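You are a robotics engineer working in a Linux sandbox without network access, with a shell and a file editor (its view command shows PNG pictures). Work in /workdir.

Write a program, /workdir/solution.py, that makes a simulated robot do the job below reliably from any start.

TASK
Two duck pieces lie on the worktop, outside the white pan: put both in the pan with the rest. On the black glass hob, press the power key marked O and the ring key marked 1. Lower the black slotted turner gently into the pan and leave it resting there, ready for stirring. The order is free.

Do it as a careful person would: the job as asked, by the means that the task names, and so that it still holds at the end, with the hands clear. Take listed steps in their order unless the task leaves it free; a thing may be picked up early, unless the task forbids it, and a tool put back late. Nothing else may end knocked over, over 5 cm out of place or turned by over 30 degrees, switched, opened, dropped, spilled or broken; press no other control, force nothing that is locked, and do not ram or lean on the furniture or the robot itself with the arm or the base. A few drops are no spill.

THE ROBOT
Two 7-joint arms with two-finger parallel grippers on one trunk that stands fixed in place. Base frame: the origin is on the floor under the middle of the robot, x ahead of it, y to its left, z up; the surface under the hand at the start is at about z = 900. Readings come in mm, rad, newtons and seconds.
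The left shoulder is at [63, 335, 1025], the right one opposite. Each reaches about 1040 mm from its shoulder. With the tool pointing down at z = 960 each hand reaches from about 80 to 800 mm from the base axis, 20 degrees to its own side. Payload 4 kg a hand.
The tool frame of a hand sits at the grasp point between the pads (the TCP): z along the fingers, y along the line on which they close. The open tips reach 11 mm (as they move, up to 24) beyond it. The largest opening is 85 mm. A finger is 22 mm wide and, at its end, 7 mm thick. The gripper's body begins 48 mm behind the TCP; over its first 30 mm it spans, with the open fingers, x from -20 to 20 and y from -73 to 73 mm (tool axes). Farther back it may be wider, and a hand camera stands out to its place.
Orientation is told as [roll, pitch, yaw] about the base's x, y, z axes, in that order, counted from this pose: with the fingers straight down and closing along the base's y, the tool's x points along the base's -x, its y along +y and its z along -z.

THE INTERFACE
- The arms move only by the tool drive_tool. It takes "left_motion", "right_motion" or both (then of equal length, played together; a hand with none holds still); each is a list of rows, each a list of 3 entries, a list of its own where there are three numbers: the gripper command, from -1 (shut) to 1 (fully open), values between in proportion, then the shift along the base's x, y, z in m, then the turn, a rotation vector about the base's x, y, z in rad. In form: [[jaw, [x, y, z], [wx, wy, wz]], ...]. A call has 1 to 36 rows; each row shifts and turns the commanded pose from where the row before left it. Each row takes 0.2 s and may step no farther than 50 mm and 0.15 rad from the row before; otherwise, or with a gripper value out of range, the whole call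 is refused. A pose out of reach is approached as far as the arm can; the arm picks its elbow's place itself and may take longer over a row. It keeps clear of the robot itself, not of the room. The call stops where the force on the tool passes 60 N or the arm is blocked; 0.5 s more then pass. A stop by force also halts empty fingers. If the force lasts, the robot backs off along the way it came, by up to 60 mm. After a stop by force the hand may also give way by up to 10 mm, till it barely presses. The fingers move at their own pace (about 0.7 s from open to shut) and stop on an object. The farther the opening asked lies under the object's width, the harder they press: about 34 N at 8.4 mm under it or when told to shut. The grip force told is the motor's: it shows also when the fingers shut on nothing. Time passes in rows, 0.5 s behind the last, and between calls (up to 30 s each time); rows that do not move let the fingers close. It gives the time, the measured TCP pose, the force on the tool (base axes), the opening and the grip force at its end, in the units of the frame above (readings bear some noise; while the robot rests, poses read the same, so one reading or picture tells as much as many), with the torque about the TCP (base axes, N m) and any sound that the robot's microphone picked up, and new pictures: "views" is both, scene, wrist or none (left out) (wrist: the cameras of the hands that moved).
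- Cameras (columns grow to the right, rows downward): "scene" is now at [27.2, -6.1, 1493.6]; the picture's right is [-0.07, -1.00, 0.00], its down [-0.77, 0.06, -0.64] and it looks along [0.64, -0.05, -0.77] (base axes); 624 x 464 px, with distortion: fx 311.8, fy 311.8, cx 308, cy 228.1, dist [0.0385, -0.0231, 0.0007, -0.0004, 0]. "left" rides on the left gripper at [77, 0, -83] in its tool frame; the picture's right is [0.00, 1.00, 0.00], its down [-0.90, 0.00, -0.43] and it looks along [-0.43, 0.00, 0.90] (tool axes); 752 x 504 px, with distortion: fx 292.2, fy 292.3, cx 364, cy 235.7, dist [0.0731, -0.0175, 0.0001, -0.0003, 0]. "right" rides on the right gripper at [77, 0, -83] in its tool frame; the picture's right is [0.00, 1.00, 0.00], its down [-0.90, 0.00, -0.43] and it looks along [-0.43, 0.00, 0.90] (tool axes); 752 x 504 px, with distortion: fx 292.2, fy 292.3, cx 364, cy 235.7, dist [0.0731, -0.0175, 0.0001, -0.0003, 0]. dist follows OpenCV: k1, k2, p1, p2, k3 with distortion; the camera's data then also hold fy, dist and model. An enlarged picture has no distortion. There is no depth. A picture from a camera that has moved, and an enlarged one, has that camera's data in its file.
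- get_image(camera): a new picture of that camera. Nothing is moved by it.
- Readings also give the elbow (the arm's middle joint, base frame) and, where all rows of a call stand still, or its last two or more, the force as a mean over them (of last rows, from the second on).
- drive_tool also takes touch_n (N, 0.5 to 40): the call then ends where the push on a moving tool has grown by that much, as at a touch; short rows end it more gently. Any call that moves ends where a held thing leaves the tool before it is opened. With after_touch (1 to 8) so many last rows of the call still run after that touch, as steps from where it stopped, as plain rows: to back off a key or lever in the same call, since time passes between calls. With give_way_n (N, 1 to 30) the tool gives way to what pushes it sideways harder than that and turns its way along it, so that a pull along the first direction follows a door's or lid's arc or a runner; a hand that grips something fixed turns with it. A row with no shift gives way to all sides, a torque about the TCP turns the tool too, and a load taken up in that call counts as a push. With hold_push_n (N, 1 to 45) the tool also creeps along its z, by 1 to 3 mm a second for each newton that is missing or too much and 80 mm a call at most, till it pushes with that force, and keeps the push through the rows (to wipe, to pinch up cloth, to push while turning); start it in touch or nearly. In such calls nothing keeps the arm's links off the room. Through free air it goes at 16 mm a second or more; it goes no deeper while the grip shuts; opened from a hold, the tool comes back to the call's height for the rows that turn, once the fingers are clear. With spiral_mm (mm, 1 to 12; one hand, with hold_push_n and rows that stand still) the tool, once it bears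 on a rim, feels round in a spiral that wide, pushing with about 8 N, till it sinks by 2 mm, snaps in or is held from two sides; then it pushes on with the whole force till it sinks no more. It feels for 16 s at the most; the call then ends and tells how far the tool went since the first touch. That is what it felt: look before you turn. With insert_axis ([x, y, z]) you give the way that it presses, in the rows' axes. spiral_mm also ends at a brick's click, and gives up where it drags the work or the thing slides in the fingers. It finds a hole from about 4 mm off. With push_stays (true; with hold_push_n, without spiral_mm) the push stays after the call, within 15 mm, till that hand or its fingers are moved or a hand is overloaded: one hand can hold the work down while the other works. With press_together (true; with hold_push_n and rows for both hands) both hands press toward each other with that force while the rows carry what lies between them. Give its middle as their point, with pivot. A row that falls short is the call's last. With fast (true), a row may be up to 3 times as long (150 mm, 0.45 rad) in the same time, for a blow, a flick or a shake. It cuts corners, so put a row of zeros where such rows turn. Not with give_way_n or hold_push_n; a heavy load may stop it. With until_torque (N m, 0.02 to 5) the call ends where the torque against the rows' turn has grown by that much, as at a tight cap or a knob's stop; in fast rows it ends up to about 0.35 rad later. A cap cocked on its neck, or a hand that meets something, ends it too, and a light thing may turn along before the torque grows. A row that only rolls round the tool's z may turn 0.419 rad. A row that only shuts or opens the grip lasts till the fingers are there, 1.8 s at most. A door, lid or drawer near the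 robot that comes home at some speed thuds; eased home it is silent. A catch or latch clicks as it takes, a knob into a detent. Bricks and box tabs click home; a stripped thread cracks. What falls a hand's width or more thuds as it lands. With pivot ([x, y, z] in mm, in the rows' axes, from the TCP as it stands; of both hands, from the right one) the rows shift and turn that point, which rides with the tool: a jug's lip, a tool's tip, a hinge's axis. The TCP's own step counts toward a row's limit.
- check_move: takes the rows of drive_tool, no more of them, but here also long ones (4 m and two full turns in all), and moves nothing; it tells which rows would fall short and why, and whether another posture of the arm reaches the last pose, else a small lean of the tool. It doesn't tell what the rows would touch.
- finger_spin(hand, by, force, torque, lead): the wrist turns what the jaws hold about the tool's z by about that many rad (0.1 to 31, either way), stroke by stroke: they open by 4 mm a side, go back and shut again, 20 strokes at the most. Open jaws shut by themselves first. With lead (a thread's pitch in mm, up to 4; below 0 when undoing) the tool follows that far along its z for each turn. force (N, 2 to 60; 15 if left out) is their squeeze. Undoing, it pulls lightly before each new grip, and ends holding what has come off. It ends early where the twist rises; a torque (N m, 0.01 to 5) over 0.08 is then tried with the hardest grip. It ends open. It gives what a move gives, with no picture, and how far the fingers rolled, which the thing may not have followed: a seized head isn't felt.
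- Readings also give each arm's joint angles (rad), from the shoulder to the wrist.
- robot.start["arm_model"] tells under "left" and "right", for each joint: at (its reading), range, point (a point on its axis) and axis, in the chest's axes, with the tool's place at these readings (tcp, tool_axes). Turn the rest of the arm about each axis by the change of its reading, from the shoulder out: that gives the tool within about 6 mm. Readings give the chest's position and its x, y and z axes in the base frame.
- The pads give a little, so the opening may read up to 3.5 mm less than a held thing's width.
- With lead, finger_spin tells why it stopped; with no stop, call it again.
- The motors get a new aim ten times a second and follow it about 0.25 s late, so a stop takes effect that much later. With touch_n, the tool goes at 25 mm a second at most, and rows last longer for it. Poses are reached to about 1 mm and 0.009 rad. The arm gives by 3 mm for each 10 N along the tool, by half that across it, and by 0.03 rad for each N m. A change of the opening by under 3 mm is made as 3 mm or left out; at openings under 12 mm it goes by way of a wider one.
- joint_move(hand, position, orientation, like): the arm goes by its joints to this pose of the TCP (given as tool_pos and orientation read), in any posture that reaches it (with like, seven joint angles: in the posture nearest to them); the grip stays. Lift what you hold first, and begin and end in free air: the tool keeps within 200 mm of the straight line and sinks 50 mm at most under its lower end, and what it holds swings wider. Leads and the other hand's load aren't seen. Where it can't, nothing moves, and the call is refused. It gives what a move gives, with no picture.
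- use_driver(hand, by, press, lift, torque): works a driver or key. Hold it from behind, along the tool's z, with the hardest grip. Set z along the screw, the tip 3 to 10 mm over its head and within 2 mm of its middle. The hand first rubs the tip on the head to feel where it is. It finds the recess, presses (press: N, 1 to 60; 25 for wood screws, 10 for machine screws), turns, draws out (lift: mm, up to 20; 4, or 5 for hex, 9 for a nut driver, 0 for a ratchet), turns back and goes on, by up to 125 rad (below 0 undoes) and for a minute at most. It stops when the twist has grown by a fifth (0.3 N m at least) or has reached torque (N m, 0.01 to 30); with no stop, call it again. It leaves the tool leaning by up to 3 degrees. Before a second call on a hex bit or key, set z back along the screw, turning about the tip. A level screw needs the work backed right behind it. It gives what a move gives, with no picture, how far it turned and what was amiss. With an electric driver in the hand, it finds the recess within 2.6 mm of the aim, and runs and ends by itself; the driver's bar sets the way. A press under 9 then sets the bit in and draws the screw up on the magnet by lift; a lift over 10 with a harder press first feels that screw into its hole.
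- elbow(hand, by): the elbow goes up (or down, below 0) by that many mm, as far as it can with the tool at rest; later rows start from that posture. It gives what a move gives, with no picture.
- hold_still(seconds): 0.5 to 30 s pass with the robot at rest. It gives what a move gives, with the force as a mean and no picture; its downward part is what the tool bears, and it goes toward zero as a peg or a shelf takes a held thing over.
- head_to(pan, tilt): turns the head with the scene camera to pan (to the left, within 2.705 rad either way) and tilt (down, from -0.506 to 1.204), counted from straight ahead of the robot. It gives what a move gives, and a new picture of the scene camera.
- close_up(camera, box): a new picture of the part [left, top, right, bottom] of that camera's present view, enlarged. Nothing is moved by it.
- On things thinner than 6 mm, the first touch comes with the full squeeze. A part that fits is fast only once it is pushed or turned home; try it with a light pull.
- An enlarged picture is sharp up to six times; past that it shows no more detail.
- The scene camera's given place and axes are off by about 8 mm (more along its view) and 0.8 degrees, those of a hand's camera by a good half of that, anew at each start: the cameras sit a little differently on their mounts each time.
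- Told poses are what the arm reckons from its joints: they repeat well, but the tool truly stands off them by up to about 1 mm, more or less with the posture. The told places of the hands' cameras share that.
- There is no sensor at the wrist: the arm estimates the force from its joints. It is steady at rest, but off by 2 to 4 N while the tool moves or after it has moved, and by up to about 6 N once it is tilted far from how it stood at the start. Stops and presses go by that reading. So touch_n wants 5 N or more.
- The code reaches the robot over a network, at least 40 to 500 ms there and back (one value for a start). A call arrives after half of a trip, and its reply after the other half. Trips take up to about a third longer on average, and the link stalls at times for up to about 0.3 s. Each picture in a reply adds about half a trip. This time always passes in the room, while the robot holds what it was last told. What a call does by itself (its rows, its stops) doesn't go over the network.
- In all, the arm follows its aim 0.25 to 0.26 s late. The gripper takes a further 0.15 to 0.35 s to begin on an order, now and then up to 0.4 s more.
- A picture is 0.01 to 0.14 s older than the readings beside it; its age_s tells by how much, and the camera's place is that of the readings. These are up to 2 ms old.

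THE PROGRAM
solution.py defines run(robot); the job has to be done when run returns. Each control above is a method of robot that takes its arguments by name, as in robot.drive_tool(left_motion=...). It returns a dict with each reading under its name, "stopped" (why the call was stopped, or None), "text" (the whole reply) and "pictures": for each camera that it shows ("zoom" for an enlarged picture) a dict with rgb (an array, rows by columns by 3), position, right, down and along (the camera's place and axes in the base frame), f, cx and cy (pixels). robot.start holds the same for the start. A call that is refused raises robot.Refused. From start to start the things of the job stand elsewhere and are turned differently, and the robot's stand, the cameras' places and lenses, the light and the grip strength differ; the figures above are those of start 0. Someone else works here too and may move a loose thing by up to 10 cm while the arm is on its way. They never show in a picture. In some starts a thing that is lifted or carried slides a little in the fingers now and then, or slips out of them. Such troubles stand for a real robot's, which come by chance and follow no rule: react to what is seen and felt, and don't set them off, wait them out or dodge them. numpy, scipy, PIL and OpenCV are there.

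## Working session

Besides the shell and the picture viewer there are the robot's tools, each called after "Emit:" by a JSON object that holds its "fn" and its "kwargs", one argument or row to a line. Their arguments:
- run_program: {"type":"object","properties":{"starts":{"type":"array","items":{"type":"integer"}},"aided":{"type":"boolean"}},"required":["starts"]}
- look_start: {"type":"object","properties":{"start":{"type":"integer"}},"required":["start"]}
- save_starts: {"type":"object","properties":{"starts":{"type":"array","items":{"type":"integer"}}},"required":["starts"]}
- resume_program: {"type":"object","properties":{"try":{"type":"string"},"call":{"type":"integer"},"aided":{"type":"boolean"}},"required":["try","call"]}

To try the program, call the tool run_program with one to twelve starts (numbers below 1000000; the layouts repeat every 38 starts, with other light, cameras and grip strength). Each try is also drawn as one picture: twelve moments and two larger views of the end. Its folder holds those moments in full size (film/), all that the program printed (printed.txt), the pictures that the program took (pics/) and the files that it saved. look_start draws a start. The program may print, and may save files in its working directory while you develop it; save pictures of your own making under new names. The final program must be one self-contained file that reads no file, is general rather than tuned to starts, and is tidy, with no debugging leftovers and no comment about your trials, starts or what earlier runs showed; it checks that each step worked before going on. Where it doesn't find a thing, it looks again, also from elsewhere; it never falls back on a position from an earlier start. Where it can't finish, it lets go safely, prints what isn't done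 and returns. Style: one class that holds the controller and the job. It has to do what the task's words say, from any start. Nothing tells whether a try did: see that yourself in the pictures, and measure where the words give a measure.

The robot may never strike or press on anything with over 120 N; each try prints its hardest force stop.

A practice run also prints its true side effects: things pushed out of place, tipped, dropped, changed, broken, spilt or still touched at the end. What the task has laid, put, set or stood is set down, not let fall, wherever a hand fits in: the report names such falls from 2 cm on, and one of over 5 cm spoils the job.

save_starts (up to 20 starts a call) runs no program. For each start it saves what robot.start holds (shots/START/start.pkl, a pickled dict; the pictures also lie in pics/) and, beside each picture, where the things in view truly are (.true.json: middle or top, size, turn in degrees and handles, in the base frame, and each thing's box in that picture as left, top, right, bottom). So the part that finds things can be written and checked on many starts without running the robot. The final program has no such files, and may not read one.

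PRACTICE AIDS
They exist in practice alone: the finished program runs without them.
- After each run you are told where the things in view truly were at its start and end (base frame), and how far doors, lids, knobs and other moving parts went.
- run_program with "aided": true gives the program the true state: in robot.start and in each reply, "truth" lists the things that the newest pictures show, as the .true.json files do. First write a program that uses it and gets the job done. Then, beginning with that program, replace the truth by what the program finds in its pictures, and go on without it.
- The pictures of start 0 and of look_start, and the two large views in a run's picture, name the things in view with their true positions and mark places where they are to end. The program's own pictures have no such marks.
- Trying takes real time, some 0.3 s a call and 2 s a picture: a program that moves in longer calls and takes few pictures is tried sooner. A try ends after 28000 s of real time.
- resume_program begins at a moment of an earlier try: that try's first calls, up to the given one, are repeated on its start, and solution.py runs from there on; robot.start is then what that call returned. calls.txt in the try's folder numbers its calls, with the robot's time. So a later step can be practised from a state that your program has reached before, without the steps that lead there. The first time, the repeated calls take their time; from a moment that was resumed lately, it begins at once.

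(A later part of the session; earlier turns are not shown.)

View /workdir/runs/052_start126/film.png

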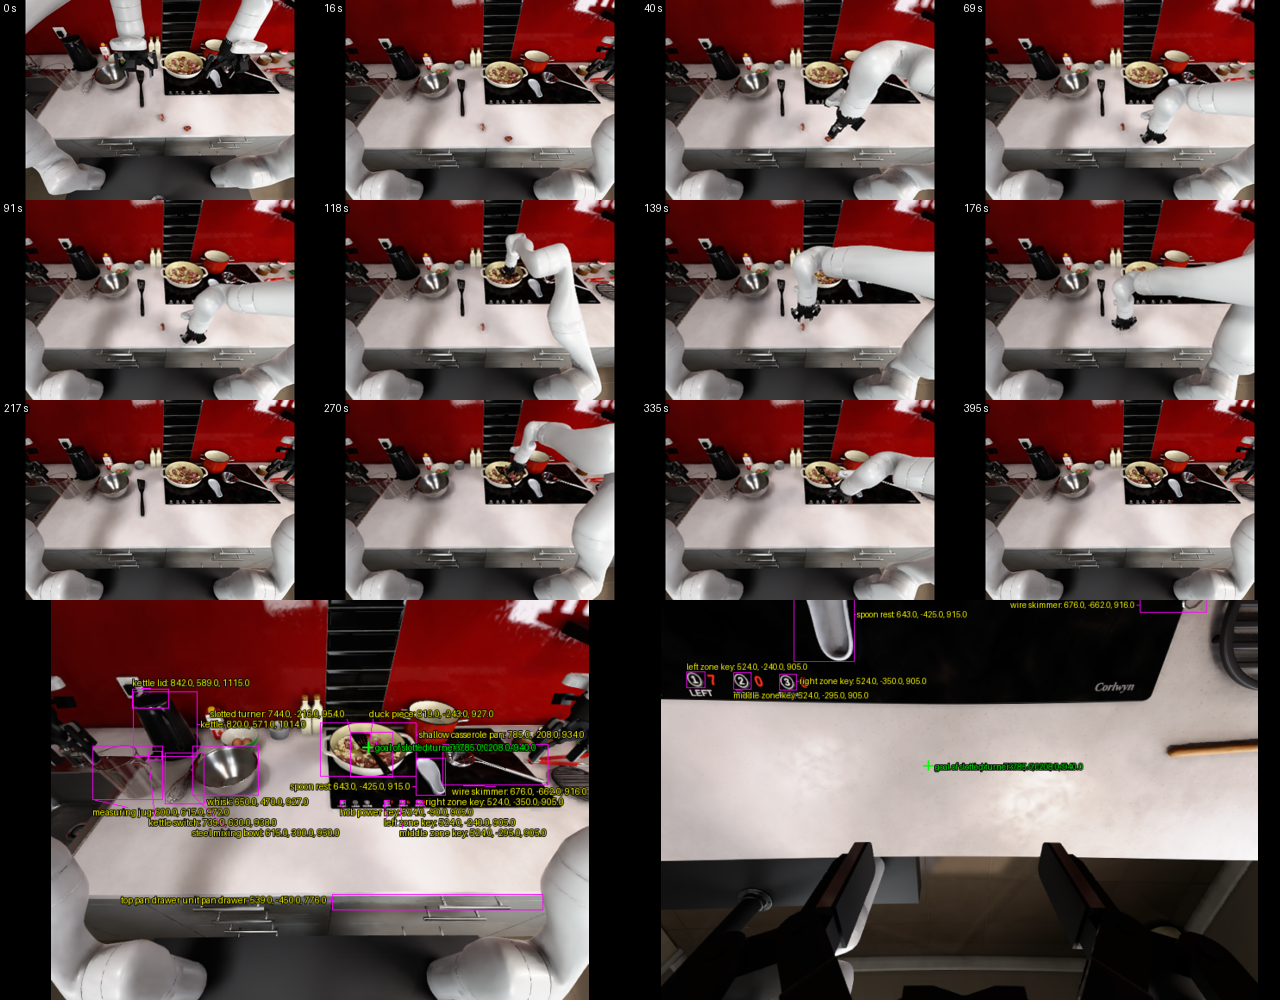

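View /workdir/dev/v.png

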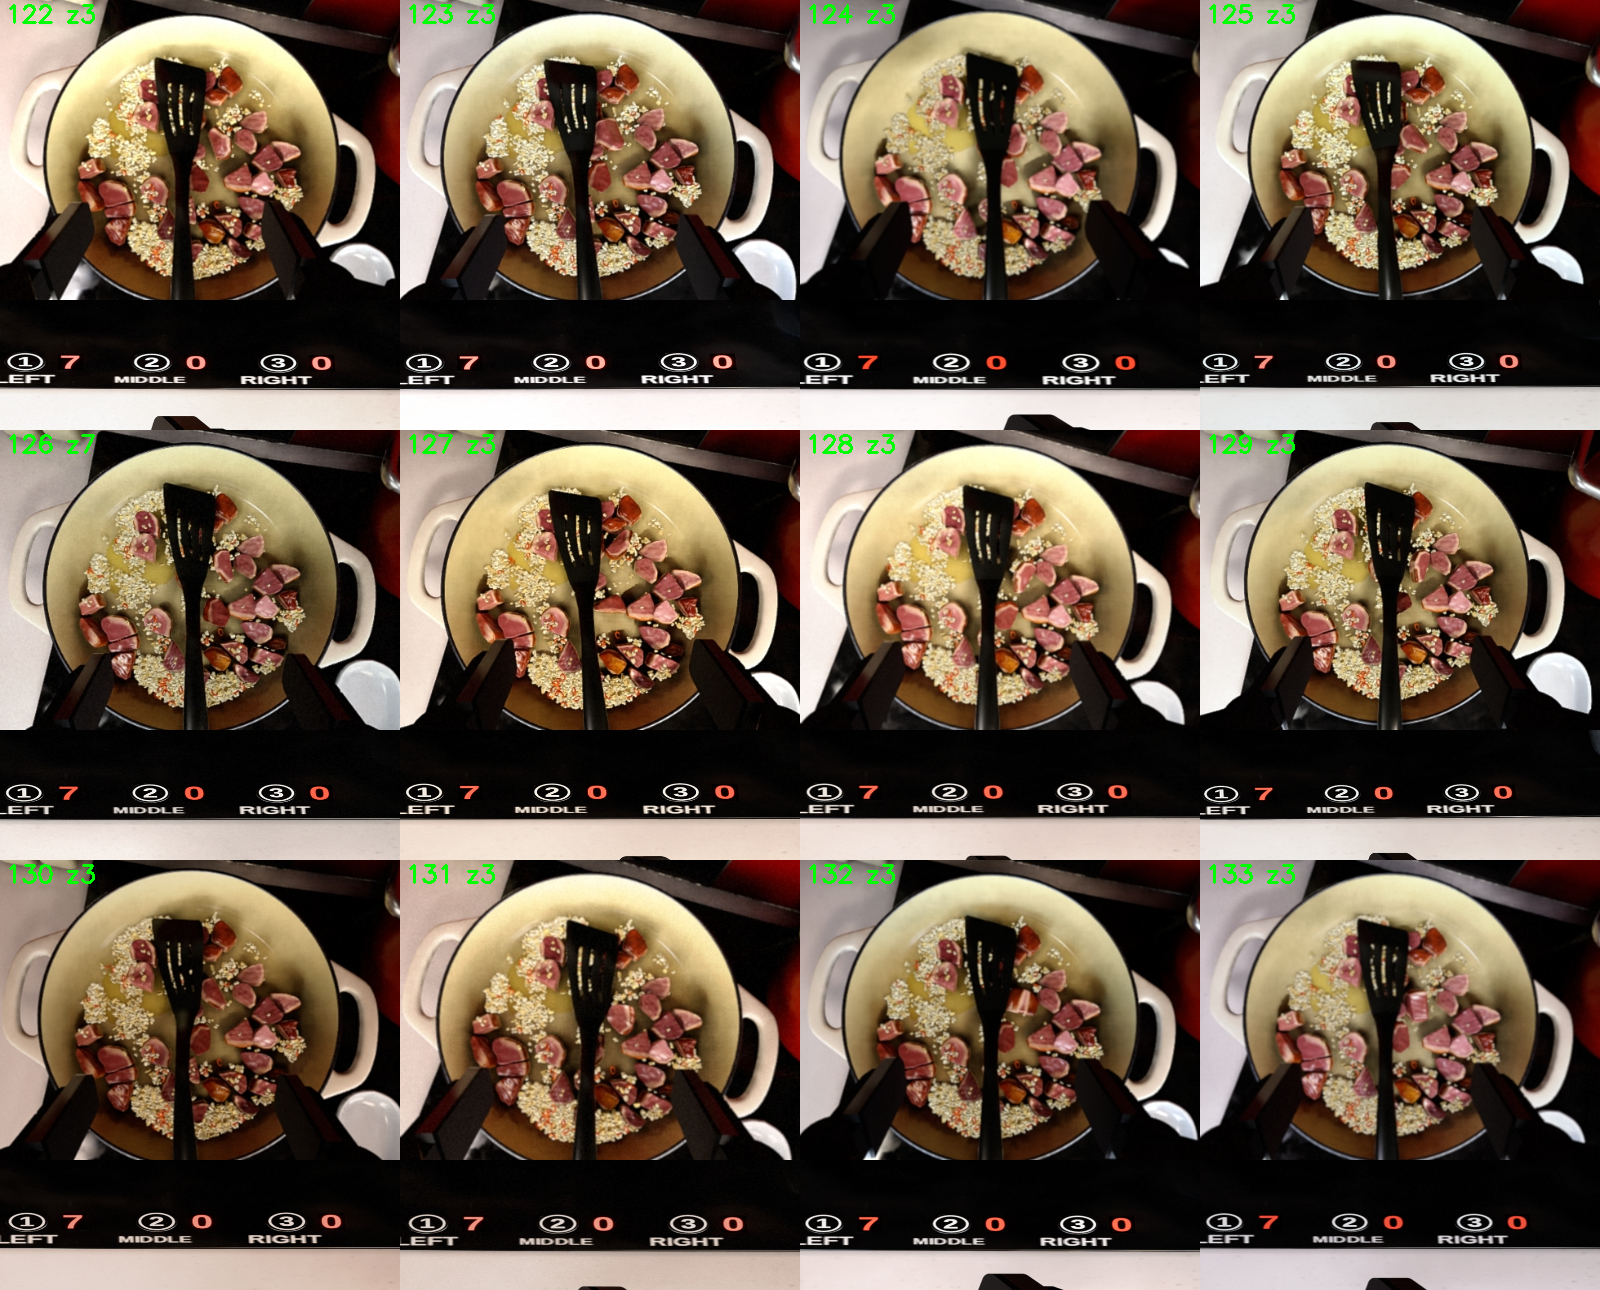

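```bash
cd /workdir; python3 - <<'E'
import glob,cv2,numpy as np
d='runs/052_start126/pics/'
T=[]
for z in sorted(glob.glob(d+'*_zoom.png')):
    a=cv2.resize(cv2.imread(z),(400,190)); cv2.putText(a,z[-12:-9],(5,22),0,.8,(0,255,0),2); T.append(a)
T.append(T[0]*0)
top=np.vstack([np.hstack(T[:4]),np.hstack(T[4:8])])
B=np.hstack([cv2.resize(cv2.imread(d+n+'_right.png')[30:400,130:620],(533,400)) for n in ('012','073','122')])
B=np.pad(B,((0,0),(0,1),(0,0)))
cv2.imwrite('dev/v2.png',np.vstack([top,B]))
E
grep -n -i "touch" runs/052_start126/calls.txt | tail -8 | cut -c1-260; tail -3 runs/052_start126/calls.txt | cut -c1-200
```

```text
176 389.2 s close_up
177 391.8 s drive_tool
178 394.5 s joint_move
```

View /workdir/dev/v2.png

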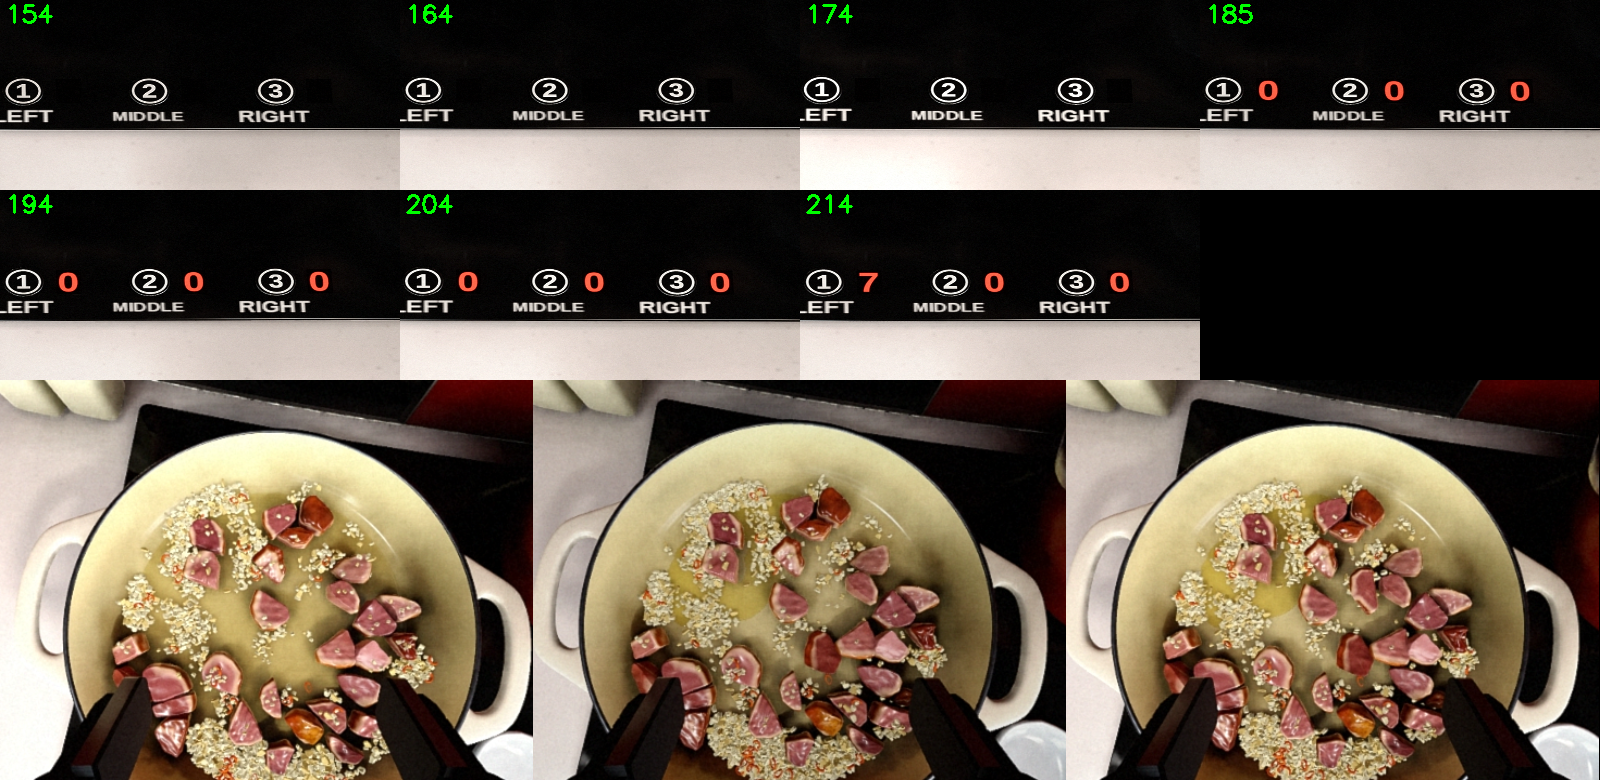

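View /workdir/runs/052_start124/film.png

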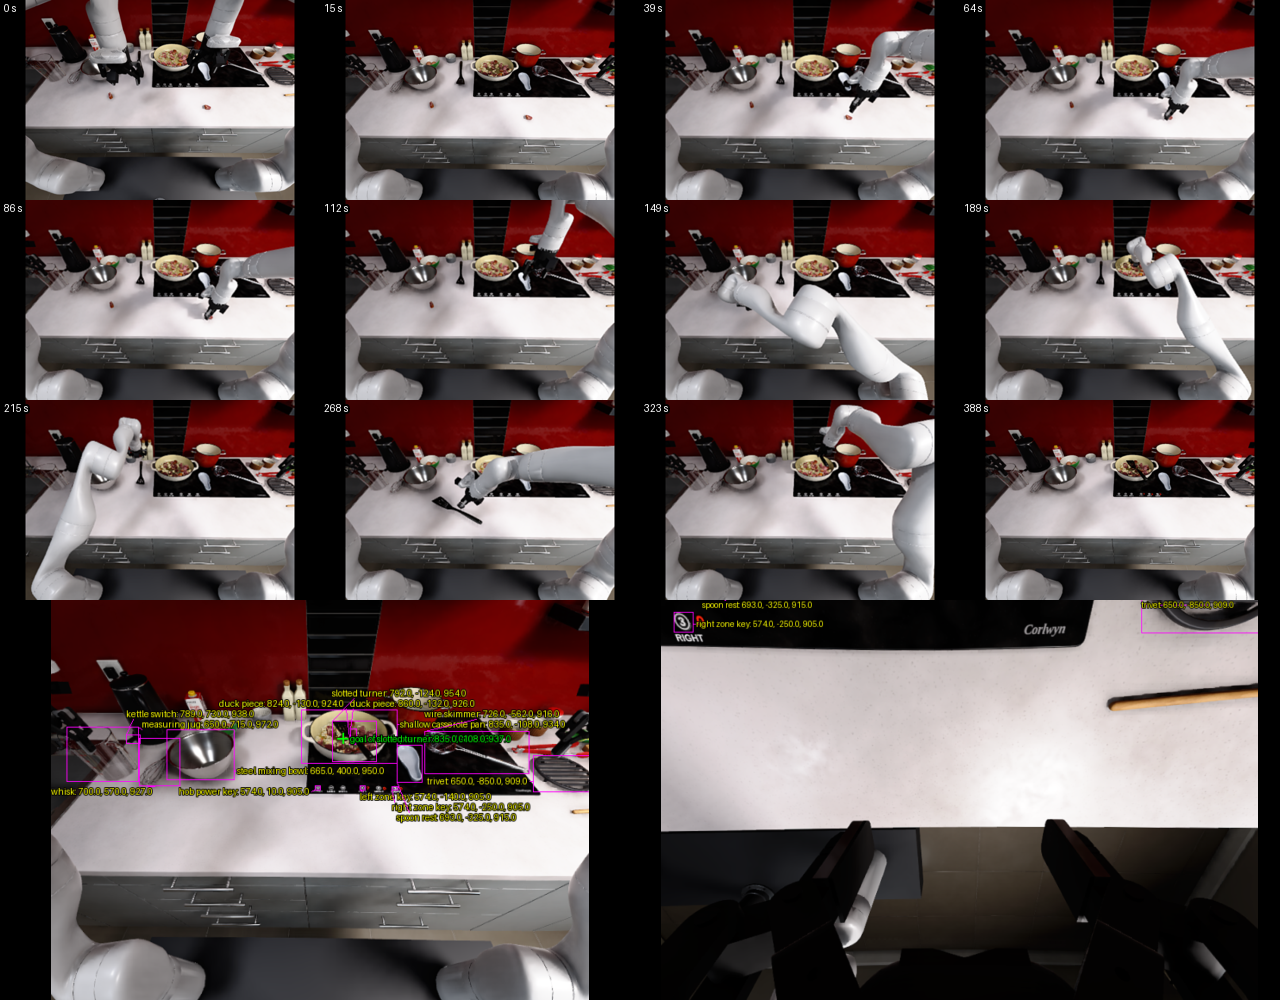

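```bash
cd /workdir; cmp solution.py runs/052_start124/solution.py && echo "solution.py is the tested file"; grep -n -i -E "open\(|pickle|truth|debug|trial|start [0-9]|sleep" solution.py; grep -n "^class \|^def \|^import \|^from " solution.py; awk 'length>120' solution.py | wc -l; cat runs/052_start*/printed.txt | sort | uniq -c
```

```text
solution.py is the tested file
7:from itertools import product
9:import cv2
10:import numpy as np
11:from scipy import ndimage
12:from scipy.spatial import Delaunay
13:from scipy.spatial.transform import Rotation
66:class Trouble(Exception):
70:class Cook:
1000:def run(robot):
0
     12 All done.
      1 Turner: it slipped out of the fingers
```

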